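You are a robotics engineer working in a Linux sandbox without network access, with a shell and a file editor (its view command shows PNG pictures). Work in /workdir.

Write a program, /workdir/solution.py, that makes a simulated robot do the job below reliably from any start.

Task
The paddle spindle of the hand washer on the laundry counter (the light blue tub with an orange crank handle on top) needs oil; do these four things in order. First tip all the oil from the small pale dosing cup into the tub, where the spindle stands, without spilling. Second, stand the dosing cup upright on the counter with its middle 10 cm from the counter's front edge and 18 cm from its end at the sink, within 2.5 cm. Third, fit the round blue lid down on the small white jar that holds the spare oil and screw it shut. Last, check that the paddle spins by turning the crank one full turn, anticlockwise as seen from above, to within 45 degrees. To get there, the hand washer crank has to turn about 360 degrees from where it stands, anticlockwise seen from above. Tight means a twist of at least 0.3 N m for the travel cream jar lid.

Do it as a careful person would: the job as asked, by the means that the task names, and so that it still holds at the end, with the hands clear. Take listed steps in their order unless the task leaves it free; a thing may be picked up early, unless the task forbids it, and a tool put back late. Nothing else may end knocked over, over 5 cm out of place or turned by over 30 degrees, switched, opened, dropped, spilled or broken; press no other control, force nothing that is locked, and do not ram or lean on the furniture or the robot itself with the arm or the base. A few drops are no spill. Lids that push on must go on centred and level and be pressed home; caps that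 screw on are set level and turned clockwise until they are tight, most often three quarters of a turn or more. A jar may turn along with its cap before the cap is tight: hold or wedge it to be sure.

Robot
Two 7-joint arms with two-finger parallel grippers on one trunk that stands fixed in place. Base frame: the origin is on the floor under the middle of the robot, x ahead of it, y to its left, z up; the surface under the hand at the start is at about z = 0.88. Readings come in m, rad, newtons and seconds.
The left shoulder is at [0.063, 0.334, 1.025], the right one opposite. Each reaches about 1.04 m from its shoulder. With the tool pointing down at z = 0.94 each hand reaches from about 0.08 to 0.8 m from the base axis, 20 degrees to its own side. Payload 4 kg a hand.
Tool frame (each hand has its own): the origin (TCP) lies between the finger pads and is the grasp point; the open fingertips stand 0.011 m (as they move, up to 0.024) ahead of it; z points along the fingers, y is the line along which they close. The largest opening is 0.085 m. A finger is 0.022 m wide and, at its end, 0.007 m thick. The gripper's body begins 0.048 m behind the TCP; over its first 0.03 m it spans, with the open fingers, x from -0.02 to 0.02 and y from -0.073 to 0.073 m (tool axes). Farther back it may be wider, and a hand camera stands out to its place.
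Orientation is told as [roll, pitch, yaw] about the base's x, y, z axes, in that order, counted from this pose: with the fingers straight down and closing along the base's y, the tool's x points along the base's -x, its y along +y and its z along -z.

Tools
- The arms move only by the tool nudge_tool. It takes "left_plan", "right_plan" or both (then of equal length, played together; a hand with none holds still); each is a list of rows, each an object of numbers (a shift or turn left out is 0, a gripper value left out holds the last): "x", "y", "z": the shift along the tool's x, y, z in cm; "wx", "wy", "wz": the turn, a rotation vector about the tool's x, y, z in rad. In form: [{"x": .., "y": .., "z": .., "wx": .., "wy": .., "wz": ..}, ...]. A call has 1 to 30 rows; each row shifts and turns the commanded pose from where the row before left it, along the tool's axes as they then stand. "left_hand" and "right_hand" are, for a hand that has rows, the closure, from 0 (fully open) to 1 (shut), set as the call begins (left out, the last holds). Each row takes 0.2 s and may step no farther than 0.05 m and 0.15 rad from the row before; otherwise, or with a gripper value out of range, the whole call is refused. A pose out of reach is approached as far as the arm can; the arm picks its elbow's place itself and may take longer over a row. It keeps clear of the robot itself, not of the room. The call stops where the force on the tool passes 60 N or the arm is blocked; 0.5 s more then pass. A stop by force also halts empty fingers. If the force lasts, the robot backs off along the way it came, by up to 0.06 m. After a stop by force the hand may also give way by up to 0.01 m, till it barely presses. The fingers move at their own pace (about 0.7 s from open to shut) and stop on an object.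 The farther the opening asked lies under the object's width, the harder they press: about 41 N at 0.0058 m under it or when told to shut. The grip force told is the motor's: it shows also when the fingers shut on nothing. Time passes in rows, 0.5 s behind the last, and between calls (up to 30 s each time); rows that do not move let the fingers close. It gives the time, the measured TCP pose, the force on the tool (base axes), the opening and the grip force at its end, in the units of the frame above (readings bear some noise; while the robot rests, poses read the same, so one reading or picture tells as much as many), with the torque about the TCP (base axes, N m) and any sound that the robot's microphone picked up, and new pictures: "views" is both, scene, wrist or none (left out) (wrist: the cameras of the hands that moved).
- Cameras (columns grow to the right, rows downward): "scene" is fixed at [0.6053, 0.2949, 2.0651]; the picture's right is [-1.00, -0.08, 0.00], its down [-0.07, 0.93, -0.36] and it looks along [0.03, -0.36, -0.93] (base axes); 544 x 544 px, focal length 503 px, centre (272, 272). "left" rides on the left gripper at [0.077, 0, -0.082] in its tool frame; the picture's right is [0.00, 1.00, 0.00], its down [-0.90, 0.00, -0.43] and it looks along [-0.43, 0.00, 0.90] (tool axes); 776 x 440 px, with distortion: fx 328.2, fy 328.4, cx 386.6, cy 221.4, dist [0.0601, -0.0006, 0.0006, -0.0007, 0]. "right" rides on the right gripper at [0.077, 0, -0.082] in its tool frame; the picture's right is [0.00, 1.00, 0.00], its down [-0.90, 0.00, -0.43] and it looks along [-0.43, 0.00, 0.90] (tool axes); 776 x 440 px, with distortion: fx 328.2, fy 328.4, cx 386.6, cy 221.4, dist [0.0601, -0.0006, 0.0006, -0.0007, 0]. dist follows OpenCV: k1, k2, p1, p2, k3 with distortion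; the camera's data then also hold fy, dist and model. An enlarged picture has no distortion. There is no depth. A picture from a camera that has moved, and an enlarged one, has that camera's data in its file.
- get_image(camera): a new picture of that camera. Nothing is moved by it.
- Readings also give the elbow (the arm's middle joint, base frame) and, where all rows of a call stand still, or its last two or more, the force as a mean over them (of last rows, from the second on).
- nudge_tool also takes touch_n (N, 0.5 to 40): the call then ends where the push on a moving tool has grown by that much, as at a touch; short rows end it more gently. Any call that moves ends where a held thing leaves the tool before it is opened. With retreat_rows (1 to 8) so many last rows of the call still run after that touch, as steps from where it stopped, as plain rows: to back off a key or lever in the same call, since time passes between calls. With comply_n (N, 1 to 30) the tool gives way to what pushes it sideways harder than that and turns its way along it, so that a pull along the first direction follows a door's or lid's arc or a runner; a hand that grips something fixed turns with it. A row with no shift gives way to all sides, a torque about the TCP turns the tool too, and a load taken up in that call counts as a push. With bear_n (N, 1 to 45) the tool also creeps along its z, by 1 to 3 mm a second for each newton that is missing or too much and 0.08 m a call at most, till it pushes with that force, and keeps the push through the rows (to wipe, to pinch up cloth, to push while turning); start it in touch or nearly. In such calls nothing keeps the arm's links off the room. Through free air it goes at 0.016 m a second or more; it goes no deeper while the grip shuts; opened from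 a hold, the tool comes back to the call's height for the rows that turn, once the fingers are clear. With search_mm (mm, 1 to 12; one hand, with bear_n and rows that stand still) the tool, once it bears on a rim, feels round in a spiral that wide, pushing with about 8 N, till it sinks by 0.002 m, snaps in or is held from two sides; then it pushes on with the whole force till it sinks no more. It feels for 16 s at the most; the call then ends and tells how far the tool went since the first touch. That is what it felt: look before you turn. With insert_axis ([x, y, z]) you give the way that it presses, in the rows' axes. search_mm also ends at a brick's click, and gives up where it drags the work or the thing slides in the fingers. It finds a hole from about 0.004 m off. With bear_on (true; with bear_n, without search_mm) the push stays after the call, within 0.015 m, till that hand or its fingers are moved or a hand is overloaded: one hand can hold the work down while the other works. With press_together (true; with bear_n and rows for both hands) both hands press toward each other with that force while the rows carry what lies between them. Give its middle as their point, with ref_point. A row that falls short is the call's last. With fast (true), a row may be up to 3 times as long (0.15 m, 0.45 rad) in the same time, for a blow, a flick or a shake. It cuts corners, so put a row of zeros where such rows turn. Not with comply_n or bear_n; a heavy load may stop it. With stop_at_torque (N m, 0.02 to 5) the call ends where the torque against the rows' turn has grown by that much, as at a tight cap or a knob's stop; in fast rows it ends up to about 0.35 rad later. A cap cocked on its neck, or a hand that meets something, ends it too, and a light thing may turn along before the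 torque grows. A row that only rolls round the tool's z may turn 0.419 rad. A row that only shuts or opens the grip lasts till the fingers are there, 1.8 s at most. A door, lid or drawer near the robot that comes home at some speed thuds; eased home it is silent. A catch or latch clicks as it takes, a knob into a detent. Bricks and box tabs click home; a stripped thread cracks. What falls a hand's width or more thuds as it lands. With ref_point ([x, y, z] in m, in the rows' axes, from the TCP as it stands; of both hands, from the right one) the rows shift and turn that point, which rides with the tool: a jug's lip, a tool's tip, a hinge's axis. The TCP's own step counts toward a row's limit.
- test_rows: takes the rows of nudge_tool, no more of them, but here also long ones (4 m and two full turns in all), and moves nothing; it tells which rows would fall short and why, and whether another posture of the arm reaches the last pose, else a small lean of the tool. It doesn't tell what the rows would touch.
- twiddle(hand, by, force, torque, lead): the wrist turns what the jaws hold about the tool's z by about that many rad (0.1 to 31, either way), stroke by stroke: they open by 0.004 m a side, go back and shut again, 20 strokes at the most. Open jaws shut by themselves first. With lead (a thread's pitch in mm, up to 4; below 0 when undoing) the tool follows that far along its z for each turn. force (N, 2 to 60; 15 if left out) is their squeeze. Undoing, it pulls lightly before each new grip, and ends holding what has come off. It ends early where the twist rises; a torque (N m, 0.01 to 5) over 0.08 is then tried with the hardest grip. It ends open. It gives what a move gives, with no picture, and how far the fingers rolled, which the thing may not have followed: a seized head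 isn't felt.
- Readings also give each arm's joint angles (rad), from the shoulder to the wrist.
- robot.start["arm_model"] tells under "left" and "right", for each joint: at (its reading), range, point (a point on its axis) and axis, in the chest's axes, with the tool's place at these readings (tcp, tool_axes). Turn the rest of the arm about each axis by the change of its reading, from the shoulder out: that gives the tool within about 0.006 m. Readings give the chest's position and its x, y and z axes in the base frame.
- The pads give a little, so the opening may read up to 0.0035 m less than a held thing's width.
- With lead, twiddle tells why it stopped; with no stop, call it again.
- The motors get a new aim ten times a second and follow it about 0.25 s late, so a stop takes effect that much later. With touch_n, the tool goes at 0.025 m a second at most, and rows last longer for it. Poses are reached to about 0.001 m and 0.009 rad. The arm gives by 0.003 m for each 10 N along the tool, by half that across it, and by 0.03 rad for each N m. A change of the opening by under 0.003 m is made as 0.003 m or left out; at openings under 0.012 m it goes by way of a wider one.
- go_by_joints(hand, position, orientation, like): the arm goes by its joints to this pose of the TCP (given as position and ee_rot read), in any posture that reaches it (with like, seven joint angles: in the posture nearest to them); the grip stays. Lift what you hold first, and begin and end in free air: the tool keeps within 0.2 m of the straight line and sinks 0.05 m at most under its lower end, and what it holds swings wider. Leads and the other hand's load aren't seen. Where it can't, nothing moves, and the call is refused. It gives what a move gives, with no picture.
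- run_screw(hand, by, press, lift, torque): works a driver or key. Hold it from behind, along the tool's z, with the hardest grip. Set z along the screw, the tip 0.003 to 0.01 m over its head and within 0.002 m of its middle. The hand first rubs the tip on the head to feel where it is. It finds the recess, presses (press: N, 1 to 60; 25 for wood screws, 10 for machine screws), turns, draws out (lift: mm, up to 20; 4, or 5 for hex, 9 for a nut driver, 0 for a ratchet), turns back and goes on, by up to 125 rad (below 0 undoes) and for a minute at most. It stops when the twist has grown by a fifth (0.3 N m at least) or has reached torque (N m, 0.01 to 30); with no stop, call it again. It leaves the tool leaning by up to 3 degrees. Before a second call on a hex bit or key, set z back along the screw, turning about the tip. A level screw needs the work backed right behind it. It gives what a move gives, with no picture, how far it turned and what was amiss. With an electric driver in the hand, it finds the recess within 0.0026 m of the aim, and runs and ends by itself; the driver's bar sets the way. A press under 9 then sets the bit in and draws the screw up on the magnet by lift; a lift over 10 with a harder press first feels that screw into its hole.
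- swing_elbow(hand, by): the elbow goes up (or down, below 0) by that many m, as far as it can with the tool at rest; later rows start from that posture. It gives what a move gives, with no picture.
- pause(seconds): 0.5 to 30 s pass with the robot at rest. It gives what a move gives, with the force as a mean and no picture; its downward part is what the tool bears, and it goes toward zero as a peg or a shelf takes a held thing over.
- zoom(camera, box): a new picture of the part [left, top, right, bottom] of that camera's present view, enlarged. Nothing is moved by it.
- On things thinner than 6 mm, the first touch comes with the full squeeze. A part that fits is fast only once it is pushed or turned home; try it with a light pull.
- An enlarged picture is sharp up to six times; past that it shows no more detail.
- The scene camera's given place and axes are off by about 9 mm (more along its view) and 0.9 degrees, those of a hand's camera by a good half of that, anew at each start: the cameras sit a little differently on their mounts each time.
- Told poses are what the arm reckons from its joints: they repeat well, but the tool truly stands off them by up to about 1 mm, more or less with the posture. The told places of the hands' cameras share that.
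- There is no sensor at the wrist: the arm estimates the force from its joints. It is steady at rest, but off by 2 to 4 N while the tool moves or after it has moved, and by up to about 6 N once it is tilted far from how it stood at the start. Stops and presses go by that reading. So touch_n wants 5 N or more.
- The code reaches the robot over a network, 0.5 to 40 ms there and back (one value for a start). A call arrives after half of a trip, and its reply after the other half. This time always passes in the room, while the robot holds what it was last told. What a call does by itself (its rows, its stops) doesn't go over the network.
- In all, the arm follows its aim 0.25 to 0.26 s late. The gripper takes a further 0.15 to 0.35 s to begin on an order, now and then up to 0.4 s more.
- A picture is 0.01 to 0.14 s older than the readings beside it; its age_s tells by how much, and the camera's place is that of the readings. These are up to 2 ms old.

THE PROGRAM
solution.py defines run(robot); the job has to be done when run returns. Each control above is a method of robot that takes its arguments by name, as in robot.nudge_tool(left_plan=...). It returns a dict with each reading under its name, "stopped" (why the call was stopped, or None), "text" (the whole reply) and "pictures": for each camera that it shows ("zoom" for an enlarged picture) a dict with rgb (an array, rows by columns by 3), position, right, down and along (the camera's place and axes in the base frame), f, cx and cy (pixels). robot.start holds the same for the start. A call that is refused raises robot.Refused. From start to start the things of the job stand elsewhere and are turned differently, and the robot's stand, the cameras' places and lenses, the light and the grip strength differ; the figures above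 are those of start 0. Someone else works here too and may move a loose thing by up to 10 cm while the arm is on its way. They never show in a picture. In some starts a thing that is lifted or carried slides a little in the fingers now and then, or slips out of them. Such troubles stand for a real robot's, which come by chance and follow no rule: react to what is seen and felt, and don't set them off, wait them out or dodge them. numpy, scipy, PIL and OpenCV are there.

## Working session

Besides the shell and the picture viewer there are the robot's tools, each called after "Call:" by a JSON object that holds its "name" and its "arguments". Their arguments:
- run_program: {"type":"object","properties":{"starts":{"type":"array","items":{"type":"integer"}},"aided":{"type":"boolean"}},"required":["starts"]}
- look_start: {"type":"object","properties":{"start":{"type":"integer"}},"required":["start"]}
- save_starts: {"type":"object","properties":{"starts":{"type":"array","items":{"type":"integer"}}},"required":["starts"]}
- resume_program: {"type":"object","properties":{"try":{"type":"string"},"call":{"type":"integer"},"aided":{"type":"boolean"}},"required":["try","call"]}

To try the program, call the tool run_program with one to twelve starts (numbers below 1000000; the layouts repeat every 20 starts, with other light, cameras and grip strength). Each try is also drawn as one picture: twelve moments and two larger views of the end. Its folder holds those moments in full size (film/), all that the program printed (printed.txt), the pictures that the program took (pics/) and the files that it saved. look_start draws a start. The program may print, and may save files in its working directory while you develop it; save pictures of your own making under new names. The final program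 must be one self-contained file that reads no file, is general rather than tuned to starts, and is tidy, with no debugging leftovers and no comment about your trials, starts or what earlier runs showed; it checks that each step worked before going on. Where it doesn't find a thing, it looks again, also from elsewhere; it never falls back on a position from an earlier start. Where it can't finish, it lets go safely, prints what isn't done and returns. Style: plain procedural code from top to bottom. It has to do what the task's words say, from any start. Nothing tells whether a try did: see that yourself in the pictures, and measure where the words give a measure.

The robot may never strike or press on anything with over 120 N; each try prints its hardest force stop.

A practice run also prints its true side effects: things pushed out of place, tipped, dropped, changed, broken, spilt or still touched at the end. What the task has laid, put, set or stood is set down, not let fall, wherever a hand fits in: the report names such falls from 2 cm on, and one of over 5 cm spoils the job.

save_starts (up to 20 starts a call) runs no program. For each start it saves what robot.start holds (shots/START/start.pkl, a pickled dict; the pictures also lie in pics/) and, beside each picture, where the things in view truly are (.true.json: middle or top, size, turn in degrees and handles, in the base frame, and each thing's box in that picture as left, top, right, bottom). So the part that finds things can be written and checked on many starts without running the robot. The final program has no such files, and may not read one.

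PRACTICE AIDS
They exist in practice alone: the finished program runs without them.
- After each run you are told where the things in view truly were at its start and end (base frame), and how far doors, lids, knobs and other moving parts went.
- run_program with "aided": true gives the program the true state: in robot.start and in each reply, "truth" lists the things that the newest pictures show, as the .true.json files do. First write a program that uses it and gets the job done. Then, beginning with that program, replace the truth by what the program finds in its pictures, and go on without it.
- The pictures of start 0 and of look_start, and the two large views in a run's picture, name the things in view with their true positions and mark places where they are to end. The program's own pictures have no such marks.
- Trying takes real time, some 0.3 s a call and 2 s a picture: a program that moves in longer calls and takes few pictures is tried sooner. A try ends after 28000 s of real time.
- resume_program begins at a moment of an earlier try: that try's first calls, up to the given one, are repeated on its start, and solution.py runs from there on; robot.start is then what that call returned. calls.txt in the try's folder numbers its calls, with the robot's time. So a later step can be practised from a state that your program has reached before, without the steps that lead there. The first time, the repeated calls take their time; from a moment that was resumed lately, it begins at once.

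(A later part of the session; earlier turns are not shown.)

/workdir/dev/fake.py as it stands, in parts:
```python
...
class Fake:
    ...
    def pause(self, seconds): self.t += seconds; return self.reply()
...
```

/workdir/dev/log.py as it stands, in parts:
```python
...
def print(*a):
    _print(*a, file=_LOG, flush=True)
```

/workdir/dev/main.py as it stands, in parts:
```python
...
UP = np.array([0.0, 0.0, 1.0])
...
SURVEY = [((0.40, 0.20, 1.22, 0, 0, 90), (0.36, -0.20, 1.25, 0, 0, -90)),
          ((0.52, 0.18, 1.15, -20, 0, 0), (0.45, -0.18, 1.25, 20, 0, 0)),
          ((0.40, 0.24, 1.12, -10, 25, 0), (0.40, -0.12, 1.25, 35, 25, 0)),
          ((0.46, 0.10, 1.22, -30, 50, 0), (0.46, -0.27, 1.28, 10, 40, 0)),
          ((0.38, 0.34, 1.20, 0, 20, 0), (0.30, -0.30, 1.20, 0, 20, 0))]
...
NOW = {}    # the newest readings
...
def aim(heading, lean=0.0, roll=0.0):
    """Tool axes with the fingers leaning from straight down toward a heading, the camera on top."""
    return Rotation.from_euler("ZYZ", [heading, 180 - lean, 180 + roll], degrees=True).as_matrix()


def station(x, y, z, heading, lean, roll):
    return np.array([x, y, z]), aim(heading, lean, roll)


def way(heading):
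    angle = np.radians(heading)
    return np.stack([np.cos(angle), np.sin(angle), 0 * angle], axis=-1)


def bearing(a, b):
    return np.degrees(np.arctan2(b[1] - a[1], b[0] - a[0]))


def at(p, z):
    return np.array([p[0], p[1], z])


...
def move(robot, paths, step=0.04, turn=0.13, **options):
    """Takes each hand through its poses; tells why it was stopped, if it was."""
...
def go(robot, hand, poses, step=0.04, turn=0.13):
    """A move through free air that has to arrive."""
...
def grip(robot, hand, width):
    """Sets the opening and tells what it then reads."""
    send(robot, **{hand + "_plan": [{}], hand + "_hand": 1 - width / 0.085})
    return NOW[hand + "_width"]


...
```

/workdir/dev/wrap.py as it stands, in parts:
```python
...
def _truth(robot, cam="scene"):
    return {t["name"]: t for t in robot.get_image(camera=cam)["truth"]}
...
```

View /tmp/m.png

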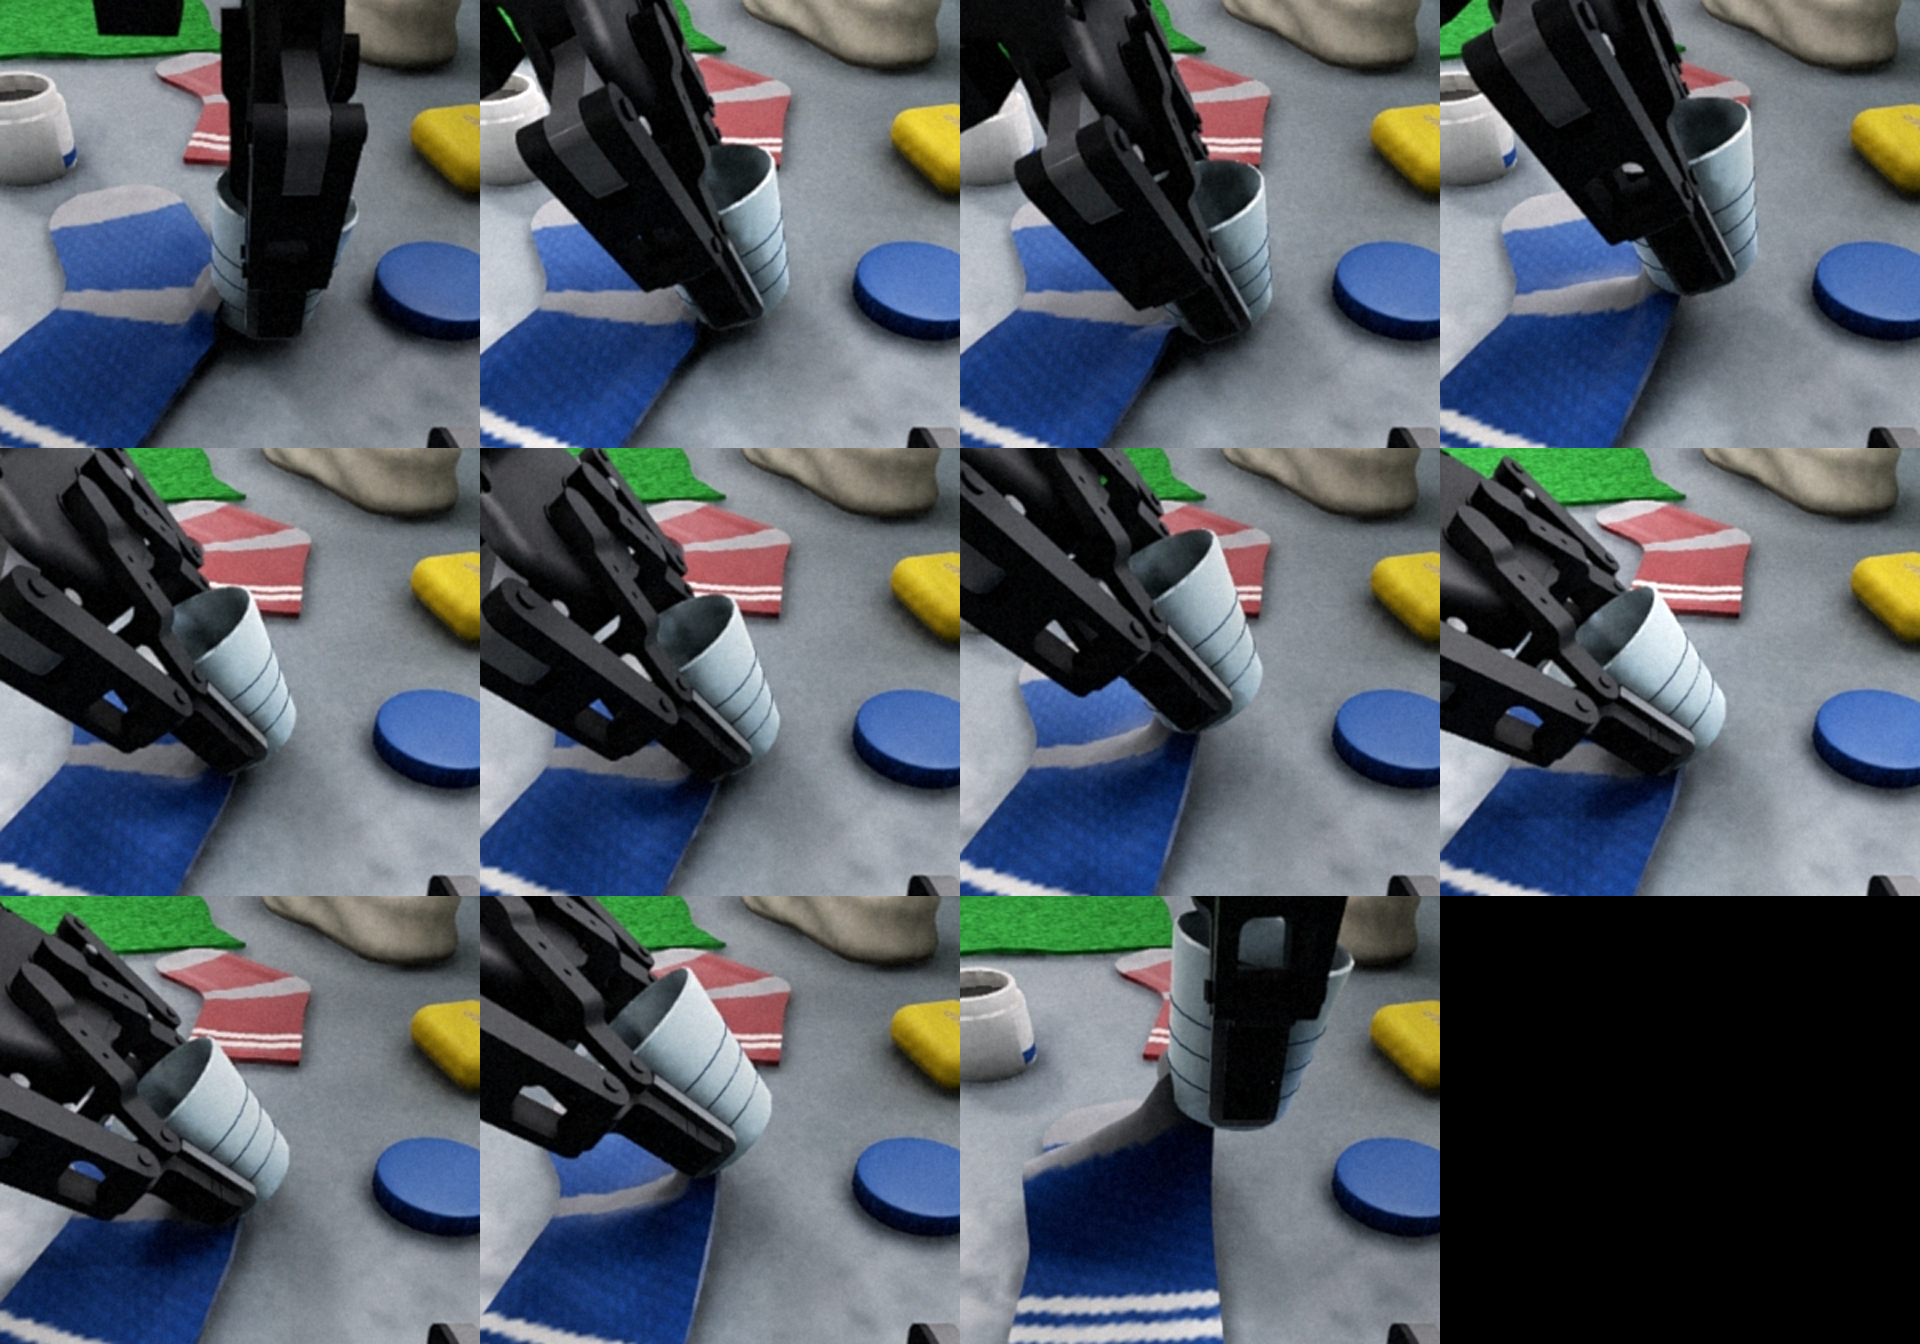

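```bash
cd /workdir/dev; cat > xl.py <<'EOF'

def tilted(p, R, edge, h, angle):
    turn = Rotation.from_rotvec(np.radians(angle) * way(h - 90)).as_matrix()
    return edge + turn @ (p - edge), turn @ R

def state(robot, tag, cam="right"):
    T = _truth(robot, cam); s, c = T.get("blue sock", {}), T.get("dosing cup", {})
    print(tag, "F", NOW["left_ft_force"], "w", NOW["left_width"], "cup", c.get("centre"), c.get("tilt"), "sock", s.get("centre"), s.get("top_z"))
    return T

_SHOTS = []
def closeup(robot, hand, p, half=0.03, tag=""):
    P = robot.get_image(camera=hand)["pictures"][hand]
    d = p - P["position"]; z = d @ P["along"]
    u, v, r = P["cx"] + P["f"] * (d @ P["right"]) / z, P["cy"] + P["f"] * (d @ P["down"]) / z, P["f"] * half / z
    try: im = robot.zoom(camera=hand, box=[int(max(0, u - r)), int(max(0, v - r)), int(min(775, u + r)), int(min(439, v + r))])["pictures"]["zoom"]["rgb"]
    except robot.Refused as e: im = P["rgb"]
    im = cv2.resize(np.ascontiguousarray(im[..., ::-1]), (440, 440))
    cv2.putText(im, tag, (5, 20), 0, 0.6, (0, 255, 255), 2)
    _SHOTS.append(im); ims = _SHOTS + [im * 0] * (-len(_SHOTS) % 4)
    cv2.imwrite("close.png", np.vstack([np.hstack(ims[i:i + 4]) for i in range(0, len(ims), 4)]))

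def watch(p, heading, lean, dist):
    """tool pose whose camera looks at p from dist"""
    R = aim(heading, lean)
    along = R @ [-0.43, 0, 0.90]; down = R @ [-0.90, 0, -0.43]
    ray = along - 0.25 * down
    return p - dist * ray / np.linalg.norm(ray) - R @ [0.077, 0, -0.082], R

def begin(robot):
    NOW.update(robot.start)
    move(robot, {"left": [station(*SURVEY[0][0]), station(0.5, 0.2, 1.15, -20, 10, 0)], "right": [station(*SURVEY[0][1]), station(0.42, -0.1, 1.15, 50, 40, 0)]})
    T = _truth(robot, "left")
    cup, sock = at(T["dosing cup"]["centre"], 0), at(T["blue sock"]["centre"], 0)
    return cup, sock, bearing(sock, cup)
EOF
cat > x3.py <<'EOF'

def experiment(robot):
    cup, sock, h = begin(robot)
    foot = cup - 0.019 * way(h) + 0.886 * UP
    for hd in (h + 20, h + 60):
        move(robot, {"right": [watch(foot, hd, 65, 0.17)]}); closeup(robot, "right", foot, tag=f"standing {hd - h}")
    move(robot, {"right": [station(0.42, -0.1, 1.15, 50, 40, 0)]})
    g, R = cup + 0.925 * UP, aim(h, 0)
    go(robot, "left", [(g + 0.08 * UP, R), (g, R)], step=0.02)
    closeup(robot, "left", foot, tag="top")
    grip(robot, "left", 0)
    q = np.array([0.55, 0.12, 1.18])
    go(robot, "left", [(g + 0.1 * UP, R), (q, R)], step=0.02)
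    c = q - 0.04 * UP
    move(robot, {"right": [watch(c, 70, 95, 0.19)]})
    for k, a in enumerate((0, 40, 80, 120, -50, -100)):
        move(robot, {"left": [(q, aim(h + a, 0))]})
        closeup(robot, "right", c, 0.035, tag=f"hang {a}")
    state(robot, "hang")
    move(robot, {"left": [(q, aim(h, 0)), (q, aim(h - 20, 0))]})
    for lean in (40, 70, 100):
        move(robot, {"left": [(q, aim(h - 20, 0) @ Rotation.from_euler("y", lean if False else 0, degrees=True).as_matrix())]})
        break
EOF
cat main.py xl.py x3.py wrap.py > ../solution.py
```

```text
(no output)
```

Call:
{"name": "run_program", "arguments": {"starts": [9,15], "aided": true}}

```text
start 9: the program ran to its end; ended at 48 s after 36 calls; force stops 0; side effects: spilled 5 ml, which were soaked up; sock blue was pushed out of place; dose cup is still touched; picture: runs/030_start9/film.png
truly, at the start (base frame, m): dosing cup middle [0.502, 0.068, 0.911], turned -159.0 degrees; hand washer middle [0.636, -0.259, 0.98], turned 92.0 degrees; laundry counter top [0.428, 0.38, 0.88], turned -90.0 degrees; travel cream jar middle [0.392, 0.233, 0.903], turned 114.0 degrees; hand washer crank middle [0.663, -0.258, 1.028], turned to -0.0 degrees (shut 0.0, open 360.0); blue sock middle [0.429, 0.084, 0.883], its own corners [[0.479, 0.158, 0.883], [0.42, 0.182, 0.883], [0.352, 0.019, 0.883], [0.409, -0.028, 0.883]], 100% lying open; scouring sponge middle [0.4, -0.32, 0.896]; travel cream jar lid middle [0.58, 0.06, 0.886], turned 90.0 degrees; red sock middle [0.536, 0.304, 0.883], its own corners [[0.557, 0.392, 0.883], [0.494, 0.394, 0.883], [0.486, 0.214, 0.883], [0.555, 0.189, 0.883]], 100% lying open
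truly, at the end (base frame, m): dosing cup middle [0.55, 0.119, 1.166], turned -179.0 degrees; hand washer middle [0.648, -0.275, 0.98], turned 101.0 degrees; laundry counter top [0.428, 0.38, 0.88], turned -90.0 degrees; travel cream jar middle [0.392, 0.233, 0.903], turned 114.0 degrees; hand washer crank middle [0.674, -0.27, 1.028], turned to -0.0 degrees (shut 0.0, open 360.0); blue sock middle [0.534, 0.134, 1.071], its own corners [[0.574, 0.137, 1.068], [0.535, 0.14, 1.019], [0.522, 0.125, 1.006], [0.588, 0.125, 1.036]], 15% lying open; travel cream jar lid middle [0.58, 0.06, 0.886], turned 90.0 degrees; laundry soap bar middle [0.66, 0.17, 0.893], turned 90.0 degrees; red sock middle [0.536, 0.304, 0.883], its own corners [[0.557, 0.392, 0.883], [0.494, 0.394, 0.883], [0.486, 0.214, 0.883], [0.555, 0.189, 0.883]], 100% lying open; scouring sponge middle [0.4, -0.32, 0.896]; scrubbing brush middle [0.78, 0.167, 0.922], turned 95.0 degrees; mould remover spray middle [0.83, 0.0, 1.015], turned -180.0 degrees
truly, parts that move: hand washer crank turns from 0 (shut) to 360 (open) degrees: -0 at the start, -0 to -0 on the way, -0 at the end; top middle laundry counter drawer slides from 0 (shut) to 380 (open) mm: 0 at the start, 0 to 0 on the way, 0 at the end
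hang F [-0.7, -0.6, 1.0] w 0.0552 cup [0.548, 0.118, 1.167] 10 sock [0.565, 0.133, 1.071] 1.151

start 15: the program ran to its end; ended at 46 s after 36 calls; force stops 0; side effects: sock blue was pushed out of place; dose cup is still touched; picture: runs/030_start15/film.png
truly, at the start (base frame, m): dosing cup middle [0.499, 0.162, 0.909], turned -49.0 degrees; hand washer middle [0.665, -0.163, 0.98], turned 166.0 degrees; laundry counter top [0.428, 0.43, 0.88], turned -90.0 degrees; travel cream jar middle [0.304, 0.348, 0.903], turned -17.0 degrees; hand washer crank middle [0.672, -0.137, 1.028], turned to 0.0 degrees (shut 0.0, open 360.0); scouring sponge middle [0.4, -0.27, 0.896]; blue sock middle [0.428, 0.135, 0.883], its own corners [[0.477, 0.21, 0.883], [0.419, 0.234, 0.883], [0.35, 0.068, 0.883], [0.407, 0.021, 0.883]], 100% lying open
truly, at the end (base frame, m): dosing cup middle [0.555, 0.12, 1.169], turned -74.0 degrees; hand washer middle [0.665, -0.163, 0.98], turned 166.0 degrees; laundry counter top [0.428, 0.43, 0.88], turned -90.0 degrees; travel cream jar middle [0.304, 0.348, 0.903], turned -17.0 degrees; hand washer crank middle [0.672, -0.137, 1.028], turned to 0.0 degrees (shut 0.0, open 360.0); blue sock middle [0.539, 0.12, 1.074], its own corners [[0.577, 0.136, 1.116], [0.565, 0.139, 1.054], [0.513, 0.112, 0.99], [0.581, 0.091, 1.007]], 22% lying open; travel cream jar lid middle [0.58, 0.11, 0.886], turned 90.0 degrees; laundry soap bar middle [0.66, 0.22, 0.893], turned 90.0 degrees; mould remover spray middle [0.83, 0.05, 1.015], turned -180.0 degrees; scrubbing brush middle [0.78, 0.217, 0.922], turned 95.0 degrees; scouring sponge middle [0.4, -0.27, 0.896]; red sock middle [0.536, 0.354, 0.883], its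 own corners [[0.557, 0.442, 0.883], [0.494, 0.444, 0.883], [0.486, 0.265, 0.883], [0.555, 0.239, 0.883]], 100% lying open
truly, parts that move: hand washer crank turns from 0 (shut) to 360 (open) degrees: 0 at the start, 0 to 0 on the way, 0 at the end; top middle laundry counter drawer slides from 0 (shut) to 380 (open) mm: 0 at the start, 0 to 0 on the way, 0 at the end
hang F [0.6, -0.5, -0.6] w 0.0532 cup [0.549, 0.117, 1.169] 5 sock [0.552, 0.132, 1.074] 1.148
```

View /workdir/runs/030_start9/close.png

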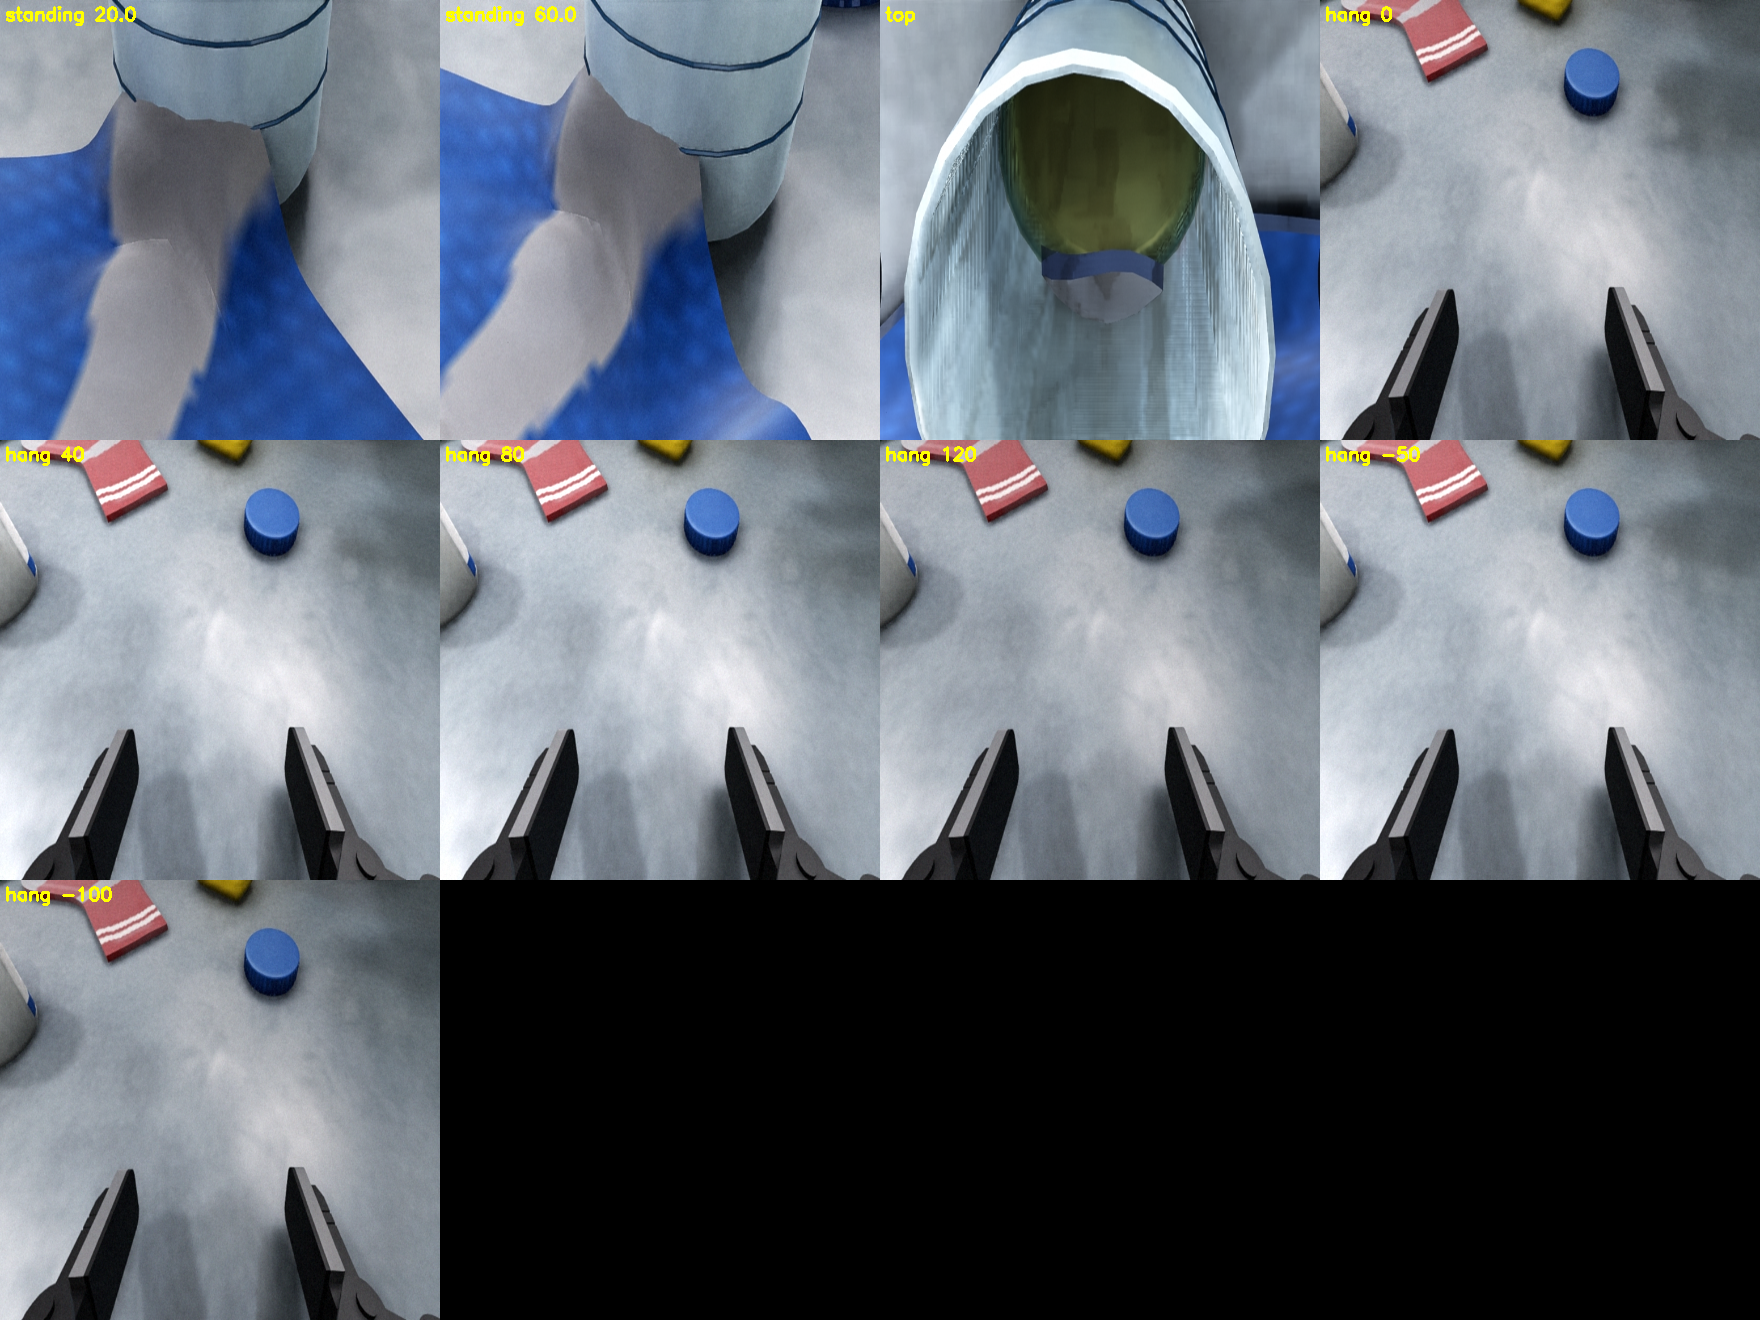

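View /workdir/runs/030_start15/close.png

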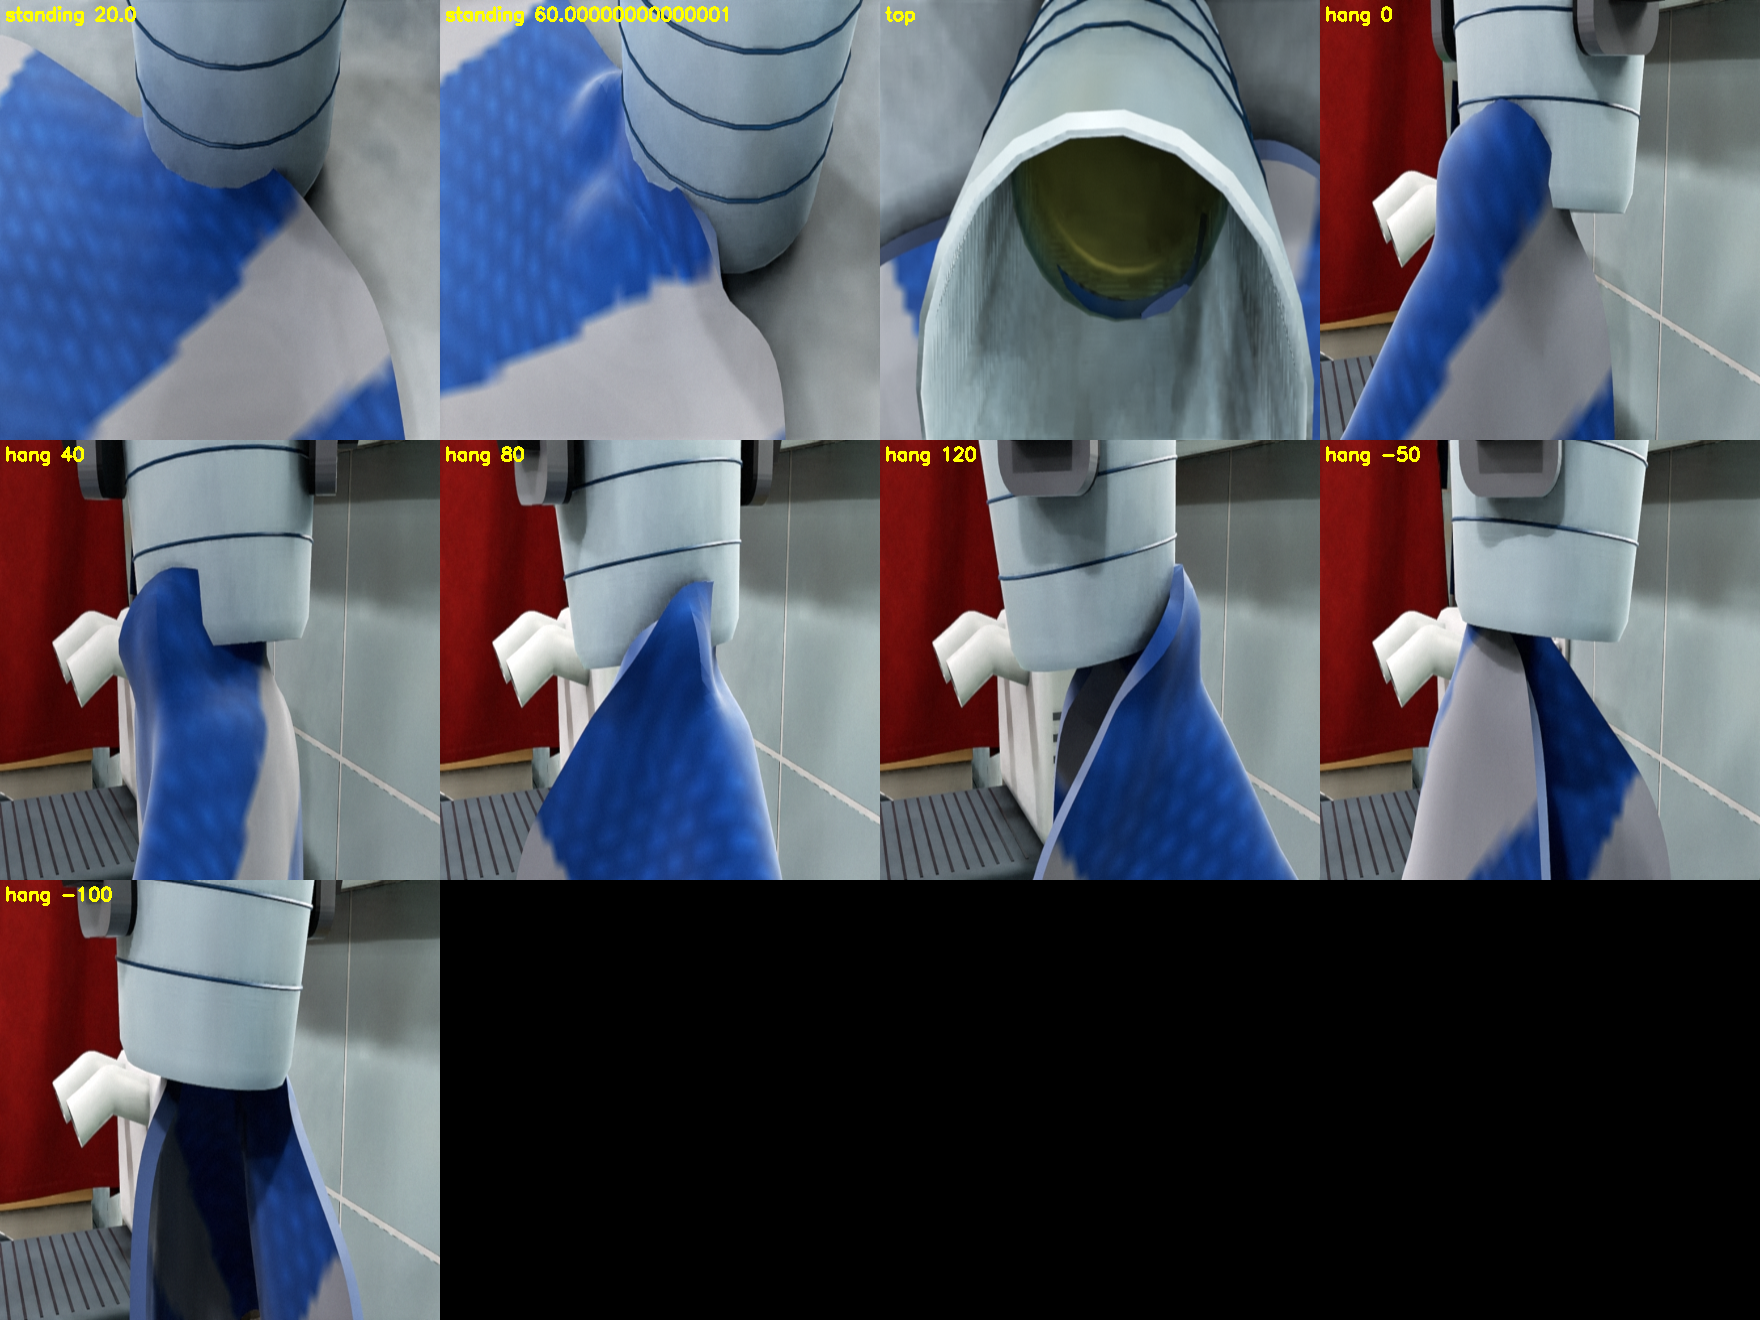

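```bash
cd /workdir/runs; ls 008_start9 030_start9; grep -hE "stopped|reach" 030_start9/log.txt | cut -c1-300; for r in 011_start9 012_start9 013_start9 014_start9 014_start15 017_start15 017_start9; do echo == $r; grep -E "pull|creep|^up|left F|twist" $r/printed.txt | sed -E 's/ q \[[^]]*\]//' | cut -c1-150 | head -24; done
```

```text
008_start9:
calls.txt
film
film.png
log.txt
mount.pkl
pics
printed.txt
solution.py
truth.jsonl

030_start9:
calls.jsonl
calls.txt
close.png
film
film.png
log.txt
pics
printed.txt
solution.py
truth.jsonl
6 experiment:854 r t14.8 [0.401, 0.0415, 0.8943] q [0.9,0.8,-0.3,2.5,2.5,1.4,-3.0] F [-6.6, 8.9, 33.4] M [0.16, -0.05, -0.25] w 0.084 0.0 {right: 6} right hand out of reach, approached as far as the arm can: row 4 (row 4: joint 4, 7 at its end (1 is at the shoulder); short by 0.006 m and 0.07 rad)
9 experiment:855 r t18.3 [0.4071, 0.0213, 0.8964] q [0.2,1.5,-1.5,2.5,2.5,2.0,-2.0] F [-0.7, 0.7, 3.3] M [0.09, -0.07, 0.05] w 0.0859 0.4 {right: 8} right hand out of reach, approached as far as the arm can: row 1 (row 1: joint 4, 6 at its end (1 is at the shoulder); short by 0.013 m and 0.017 rad) 
15 experiment:863 r t28.4 [0.4109, 0.0223, 0.9007] q [0.2,1.5,-1.5,2.5,2.5,2.0,-2.0] F [0.6, -0.2, 0.2] M [0.27, -0.15, 0.31] w 0.0852 0.3 {right: 7} right hand out of reach, approached as far as the arm can: row 1 (row 1: joint 4, 6 at its end (1 is at the shoulder); short by 0.027 m and 0.105 rad)
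== 011_start9
== 012_start9
== 013_start9
== 014_start9
== 014_start15
== 017_start15
== 017_start9
```

```bash
cd /workdir/runs; for r in 011_start9 013_start9 014_start9 014_start15 017_start15 017_start9; do echo == $r; grep -E "pull|creep|^up|left F|twist" $r/log.txt | sed -E 's/ q \[[^]]*\]//' | cut -c1-140 | head -26; done
```

```text
== 011_start9
== 013_start9
pull err 5.5mm 0.4deg right t 26.3 p [0.4454, 0.0798, 0.9205] elb 1.35 F [-0.7, -0.9, -0.4] M [0.31, -0.22, 0.07] w 0.0067 3.8 
   MOVED pull blue sock [0.429, 0.086, 0.884] -> [0.435, 0.085, 0.888] None
     left F [0.3, 1.2, 3.2] [0.435, 0.085, 0.888] 0.916 8
pull err 0.5mm 0.4deg right t 28.2 p [0.448, 0.0805, 0.9355] elb 1.36 F [1.5, -1.6, -1.5] M [0.56, 0.2, -0.2] w 0.0041 35.3 
   MOVED pull blue sock [0.435, 0.085, 0.888] -> [0.438, 0.087, 0.894] None
     left F [0.5, 1.4, 4.5] [0.438, 0.087, 0.894] 0.932 8
pull err 1.9mm 0.4deg right t 29.4 p [0.4468, 0.0802, 0.944] elb 1.36 F [1.7, -1.6, -7.1] M [0.4, 0.27, -0.13] w 0.0041 35.4 
   MOVED pull dosing cup [0.502, 0.067, 0.91] -> [0.502, 0.067, 0.914] 8
   MOVED pull blue sock [0.438, 0.087, 0.894] -> [0.438, 0.086, 0.898] None
     left F [0.6, 1.8, 9.4] [0.438, 0.086, 0.898] 0.94 8
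pull err 2.3mm 0.2deg right t 30.5 p [0.4471, 0.0804, 0.9582] elb 1.36 F [-0.8, 0.1, -3.7] M [0.38, 0.25, 0.19] w 0.0041 35.0 
   MOVED pull dosing cup [0.502, 0.067, 0.914] -> [0.497, 0.068, 0.914] 31
   MOVED pull blue sock [0.438, 0.086, 0.898] -> [0.438, 0.086, 0.907] None
     left F [1.4, 0.7, 7.3] [0.438, 0.086, 0.907] 0.954 31
pull err 2.7mm 0.4deg right t 31.7 p [0.4529, 0.0792, 0.9634] elb 1.36 F [-2.3, -2.5, -8.5] M [0.61, 0.28, 0.2] w 0.0041 34.9 
   MOVED pull blue sock [0.438, 0.086, 0.907] -> [0.443, 0.084, 0.911] None
     left F [3.2, 0.7, 11.0] [0.443, 0.084, 0.911] 0.96 31
pull err 3.3mm 0.5deg right t 33.1 p [0.457, 0.0786, 0.9742] elb 1.37 F [-6.5, 0.3, -9.4] M [0.52, 0.32, -0.14] w 0.0041 35.1 
   MOVED pull dosing cup [0.498, 0.068, 0.917] -> [0.497, 0.069, 0.921] 42
   MOVED pull blue sock [0.443, 0.084, 0.911] -> [0.447, 0.085, 0.92] None
     left F [4.9, -0.3, 14.4] [0.447, 0.085, 0.92] 0.97 42
pull err 5.4mm 0.7deg right t 34.4 p [0.4647, 0.0765, 0.9903] elb 1.37 F [-0.1, -0.5, 0.4] M [0.39, 0.03, 0.03] w 0.0041 34.9 
   MOVED pull dosing cup [0.497, 0.069, 0.921] -> [0.491, 0.069, 0.921] 78
   MOVED pull blue sock [0.447, 0.085, 0.92] -> [0.455, 0.079, 0.936] None
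     left F [1.1, -0.9, 1.6] [0.455, 0.079, 0.936] 0.987 78
pull err 0.5mm 0.3deg right t 35.4 p [0.4613, 0.0771, 0.9963] elb 1.38 F [-1.8, -0.7, -1.0] M [0.63, -0.06, -0.05] w 0.0041 34.6 
== 014_start9
pull right t 23.1 p [0.4174, 0.0828, 0.908] elb 1.36 F [3.4, -1.7, 1.7] M [0.4, 0.04, 0.16] w 0.0041 35.2 
     left F [-2.2, -0.2, 1.9] 0.054 [0.424, 0.086, 0.884] 4
   MOVED pull blue sock [0.424, 0.086, 0.884] -> [0.42, 0.086, 0.884] None
pull right t 24.0 p [0.4128, 0.083, 0.908] elb 1.36 F [4.7, -1.8, 0.8] M [0.39, -0.07, 0.21] w 0.0041 35.0 
     left F [-3.1, -0.3, 3.6] 0.054 [0.42, 0.086, 0.884] 5
pull right t 25.0 p [0.4087, 0.0835, 0.9079] elb 1.36 F [8.3, -3.4, 1.5] M [0.52, 0.05, 0.15] w 0.0041 35.3 
     left F [-5.8, 0.5, 3.9] 0.0533 [0.417, 0.086, 0.884] 6
pull right t 26.0 p [0.4052, 0.0832, 0.9078] elb 1.36 F [11.5, -3.3, 0.8] M [0.33, -0.04, 0.08] w 0.0041 35.0 
     left F [-10.2, 0.9, 4.9] 0.0533 [0.414, 0.086, 0.884] 6
pull right t 26.9 p [0.4016, 0.0828, 0.9081] elb 1.36 F [14.3, -2.7, -0.6] M [0.38, -0.3, -0.04] w 0.0041 33.5 
     left F [-13.6, 1.9, 5.0] 0.0533 [0.411, 0.085, 0.884] 6
pull right t 27.9 p [0.3981, 0.0834, 0.9078] elb 1.36 F [19.2, -4.4, -0.9] M [0.48, -0.08, -0.09] w 0.0041 34.4 
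     left F [-16.9, 4.0, 4.2] 0.0533 [0.408, 0.085, 0.884] 6
pull right t 28.9 p [0.3946, 0.0834, 0.908] elb 1.36 F [21.5, -5.5, -2.3] M [0.54, -0.35, -0.02] w 0.0041 34.9 
     left F [-20.6, 3.5, 7.3] 0.0533 [0.406, 0.085, 0.884] 7
pull right t 29.8 p [0.3915, 0.0831, 0.9084] elb 1.36 F [25.0, -6.9, -1.6] M [0.59, -0.28, 0.16] w 0.0041 34.9 
     left F [-24.6, 4.0, 6.7] 0.0533 [0.403, 0.085, 0.884] 7
pull right t 30.7 p [0.3879, 0.083, 0.9088] elb 1.36 F [29.9, -5.9, -1.8] M [0.46, -0.18, 0.16] w 0.0041 35.0 
     left F [-27.1, 3.8, 6.5] 0.0533 [0.401, 0.084, 0.884] 7
pull right t 31.7 p [0.3847, 0.0836, 0.9087] elb 1.36 F [33.3, -7.3, 0.7] M [0.48, -0.15, 0.12] w 0.0041 34.7 
     left F [-30.7, 5.7, 7.9] 0.0533 [0.399, 0.085, 0.884] 8
pull right t 32.6 p [0.3811, 0.0835, 0.909] elb 1.36 F [36.6, -8.8, -1.2] M [0.44, -0.58, 0.18] w 0.0041 34.4 
     left F [-35.4, 6.9, 8.3] 0.0533 [0.396, 0.084, 0.885] 8
pull right t 33.6 p [0.3779, 0.0832, 0.9093] elb 1.36 F [39.6, -9.0, -2.4] M [0.43, -0.9, 0.15] w 0.0041 34.9 
     left F [-38.7, 7.2, 10.0] 0.0533 [0.393, 0.084, 0.885] 9
   MOVED pull dosing cup [0.48, 0.065, 0.91] -> [0.476, 0.064, 0.911] 9
== 014_start15
   MOVED pull blue sock [0.428, 0.138, 0.884] -> [0.425, 0.135, 0.884] None
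pull right t 21.2 p [0.4187, 0.1283, 0.9081] elb 1.38 F [6.9, -0.9, -0.7] M [0.44, 0.6, 0.35] w 0.0046 18.3 
     left F [-2.9, -2.8, 2.0] 0.0525 [0.425, 0.135, 0.884] 4
pull right t 22.2 p [0.4141, 0.1258, 0.9083] elb 1.38 F [6.7, -1.9, -1.4] M [0.54, 0.32, 0.45] w 0.0046 17.8 
     left F [-4.6, -3.2, 2.1] 0.0525 [0.423, 0.132, 0.884] 4
pull right t 23.1 p [0.4097, 0.1237, 0.9084] elb 1.38 F [10.0, 0.0, -2.5] M [0.4, 0.36, 0.4] w 0.0046 18.4 
     left F [-6.7, -3.2, 2.0] 0.0525 [0.421, 0.129, 0.884] 4
   MOVED pull blue sock [0.421, 0.129, 0.884] -> [0.418, 0.126, 0.884] None
pull right t 24.0 p [0.4057, 0.121, 0.9087] elb 1.38 F [13.0, 1.3, -1.2] M [0.34, 0.48, 0.36] w 0.0046 18.2 
     left F [-8.4, -3.7, 2.8] 0.0525 [0.418, 0.126, 0.884] 4
pull right t 24.9 p [0.402, 0.1188, 0.9088] elb 1.38 F [13.1, 1.3, -2.8] M [0.48, 0.28, 0.36] w 0.0046 18.0 
     left F [-10.6, -4.2, 3.8] 0.0525 [0.417, 0.124, 0.884] 5
pull right t 25.9 p [0.3981, 0.1172, 0.9089] elb 1.38 F [16.6, 2.1, -1.8] M [0.52, 0.29, 0.37] w 0.0046 18.3 
     left F [-13.7, -5.0, 4.7] 0.0525 [0.415, 0.122, 0.884] 5
pull right t 26.8 p [0.3941, 0.1145, 0.9098] elb 1.38 F [19.4, 3.2, -1.8] M [0.56, 0.31, 0.39] w 0.0046 18.4 
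     left F [-15.5, -6.1, 6.0] 0.0525 [0.413, 0.119, 0.885] 5
pull right t 27.8 p [0.3905, 0.1129, 0.91] elb 1.38 F [22.5, 4.2, -1.7] M [0.6, 0.4, 0.45] w 0.0046 18.7 
     left F [-17.6, -7.3, 7.0] 0.0525 [0.411, 0.118, 0.885] 5
pull right t 28.7 p [0.3865, 0.1109, 0.9108] elb 1.38 F [25.7, 6.3, -1.6] M [0.46, 0.27, 0.31] w 0.0046 18.0 
     left F [-20.4, -7.9, 7.7] 0.0525 [0.408, 0.116, 0.885] 5
pull right t 29.6 p [0.3825, 0.109, 0.9111] elb 1.38 F [27.3, 6.6, -2.1] M [0.64, 0.05, 0.33] w 0.0046 17.6 
     left F [-22.8, -8.0, 8.6] 0.0525 [0.406, 0.114, 0.885] 6
pull right t 31.1 p [0.378, 0.1076, 0.9114] elb 1.38 F [30.4, 7.6, -2.7] M [0.63, -0.03, 0.36] w 0.0038 30.0 
     left F [-24.7, -8.2, 10.1] 0.0525 [0.404, 0.113, 0.885] 6
pull right t 32.0 p [0.3748, 0.1062, 0.912] elb 1.38 F [33.8, 9.8, -2.9] M [0.54, -0.04, 0.2] w 0.0038 29.9 
     left F [-27.4, -9.1, 12.0] 0.0525 [0.401, 0.112, 0.885] 7
== 017_start15
   MOVED pull dosing cup [0.499, 0.162, 0.909] -> [0.481, 0.154, 0.956] 3
   MOVED pull blue sock [0.428, 0.135, 0.883] -> [0.431, 0.136, 0.892] None
up 0 [-2.2 -0.9 -5.5] [3.8, -0.6, 3.4] 0.0532 0.0046 3 None
   MOVED pull dosing cup [0.481, 0.154, 0.956] -> [0.48, 0.154, 0.963] 3
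up 1 [-3.2 -1.5 -8.3] [4.5, -0.2, 6.4] 0.0532 0.0046 3 None
   MOVED pull dosing cup [0.48, 0.154, 0.963] -> [0.48, 0.154, 0.97] 2
up 2 [ -2.6  -1.9 -12.6] [4.5, -0.8, 8.6] 0.0532 0.0046 2 None
   MOVED pull dosing cup [0.48, 0.154, 0.97] -> [0.479, 0.155, 0.976] 3
   MOVED pull blue sock [0.434, 0.136, 0.898] -> [0.436, 0.136, 0.902] None
up 3 [ -2.4  -1.4 -17.2] [6.3, -0.7, 13.1] 0.0528 0.0046 3 None
   MOVED pull dosing cup [0.479, 0.155, 0.976] -> [0.478, 0.155, 0.982] 4
up 4 [ -2.4  -1.2 -20.1] [6.0, -1.3, 17.6] 0.0528 0.0046 4 None
   MOVED pull dosing cup [0.478, 0.155, 0.982] -> [0.477, 0.156, 0.988] 4
   MOVED pull blue sock [0.438, 0.137, 0.905] -> [0.439, 0.137, 0.909] None
up 5 [ -2.7  -1.5 -26.3] [6.1, -1.7, 23.0] 0.0528 0.0046 4 None
   MOVED pull dosing cup [0.477, 0.156, 0.988] -> [0.477, 0.156, 0.994] 5
   MOVED pull blue sock [0.439, 0.137, 0.909] -> [0.44, 0.138, 0.913] None
up 6 [ -3.   -2.3 -30. ] [6.5, -1.1, 26.7] 0.0528 0.0046 5 None
   MOVED pull dosing cup [0.477, 0.156, 0.994] -> [0.477, 0.157, 1.0] 6
up 7 [ -3.3  -2.7 -34.4] [7.1, 1.1, 31.2] 0.0532 0.0046 6 None
up  twist [-3.4, -1.6, -34.0] None
up  twist [-6.9, -2.8, -28.3] None
up  twist [-6.1, -1.8, -20.8] None
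   MOVED pull dosing cup [0.477, 0.157, 1.0] -> [0.474, 0.16, 1.006] 20
   MOVED pull blue sock [0.441, 0.14, 0.916] -> [0.45, 0.134, 0.915] None
up 8 [ -0.5  -5.9 -27.7] [3.2, -3.2, 13.4] 0.0532 0.0046 20 None
== 017_start9
   MOVED pull dosing cup [0.502, 0.068, 0.911] -> [0.481, 0.074, 0.956] 4
   MOVED pull blue sock [0.429, 0.084, 0.883] -> [0.428, 0.085, 0.889] None
up 0 [-1.1 -1.6 -2.6] [0.3, -1.6, 7.8] 0.0552 0.0043 4 None
   MOVED pull dosing cup [0.481, 0.074, 0.956] -> [0.481, 0.074, 0.963] 4
up 1 [-2.2 -0.6 -9.8] [1.8, -1.5, 12.3] 0.0552 0.0043 4 None
   MOVED pull dosing cup [0.481, 0.074, 0.963] -> [0.48, 0.074, 0.969] 4
up 2 [ -3.   -0.5 -13.2] [3.1, -1.8, 17.8] 0.0552 0.0043 4 None
   MOVED pull dosing cup [0.48, 0.074, 0.969] -> [0.48, 0.073, 0.973] 3
up 3 [ -2.3   0.2 -18.8] [3.9, -1.3, 20.7] 0.0547 0.0043 3 None
   MOVED pull dosing cup [0.48, 0.073, 0.973] -> [0.481, 0.073, 0.977] 3
up 4 [ -2.8   0.5 -20.4] [3.9, -2.9, 24.4] 0.054 0.0043 3 None
   MOVED pull dosing cup [0.481, 0.073, 0.977] -> [0.481, 0.073, 0.981] 7
up 5 [ -6.   -0.2 -24.3] [5.3, -2.0, 27.3] 0.0535 0.0043 7 None
   MOVED pull dosing cup [0.481, 0.073, 0.981] -> [0.48, 0.073, 0.985] 7
up 6 [ -6.1   1.  -29.7] [4.1, -0.6, 32.4] 0.0535 0.0043 7 None
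   MOVED pull dosing cup [0.48, 0.073, 0.985] -> [0.479, 0.075, 0.989] 7
up 7 [ -5.2   0.9 -34.2] [3.7, -1.9, 36.7] 0.0535 0.0043 7 None
up  twist [-3.6, 1.7, -34.8] None
up  twist [-6.3, -1.6, -34.3] None
up  twist [-4.5, -0.8, -33.9] None
up 8 [ -3.7  -2.2 -37.1] [3.9, 0.1, 39.1] 0.0535 0.0043 9 None
   MOVED pull dosing cup [0.478, 0.077, 0.992] -> [0.501, 0.096, 0.911] 9
   MOVED pull blue sock [0.438, 0.085, 0.903] -> [0.434, 0.082, 0.886] None
up 9 [ 0.1 -1.   2.3] [-0.2, 0.1, 3.4] 0.0 0.0043 9 stopped in row 2 (left hand): the held thing left the tool; the commanded pose is now th
```

```bash
cd /workdir/dev; cat > x4.py <<'EOF'

def experiment(robot):
    for _ in range(4): robot.pause(seconds=30)
EOF
cat main.py xl.py x4.py wrap.py > ../solution.py
```

```text
(no output)
```

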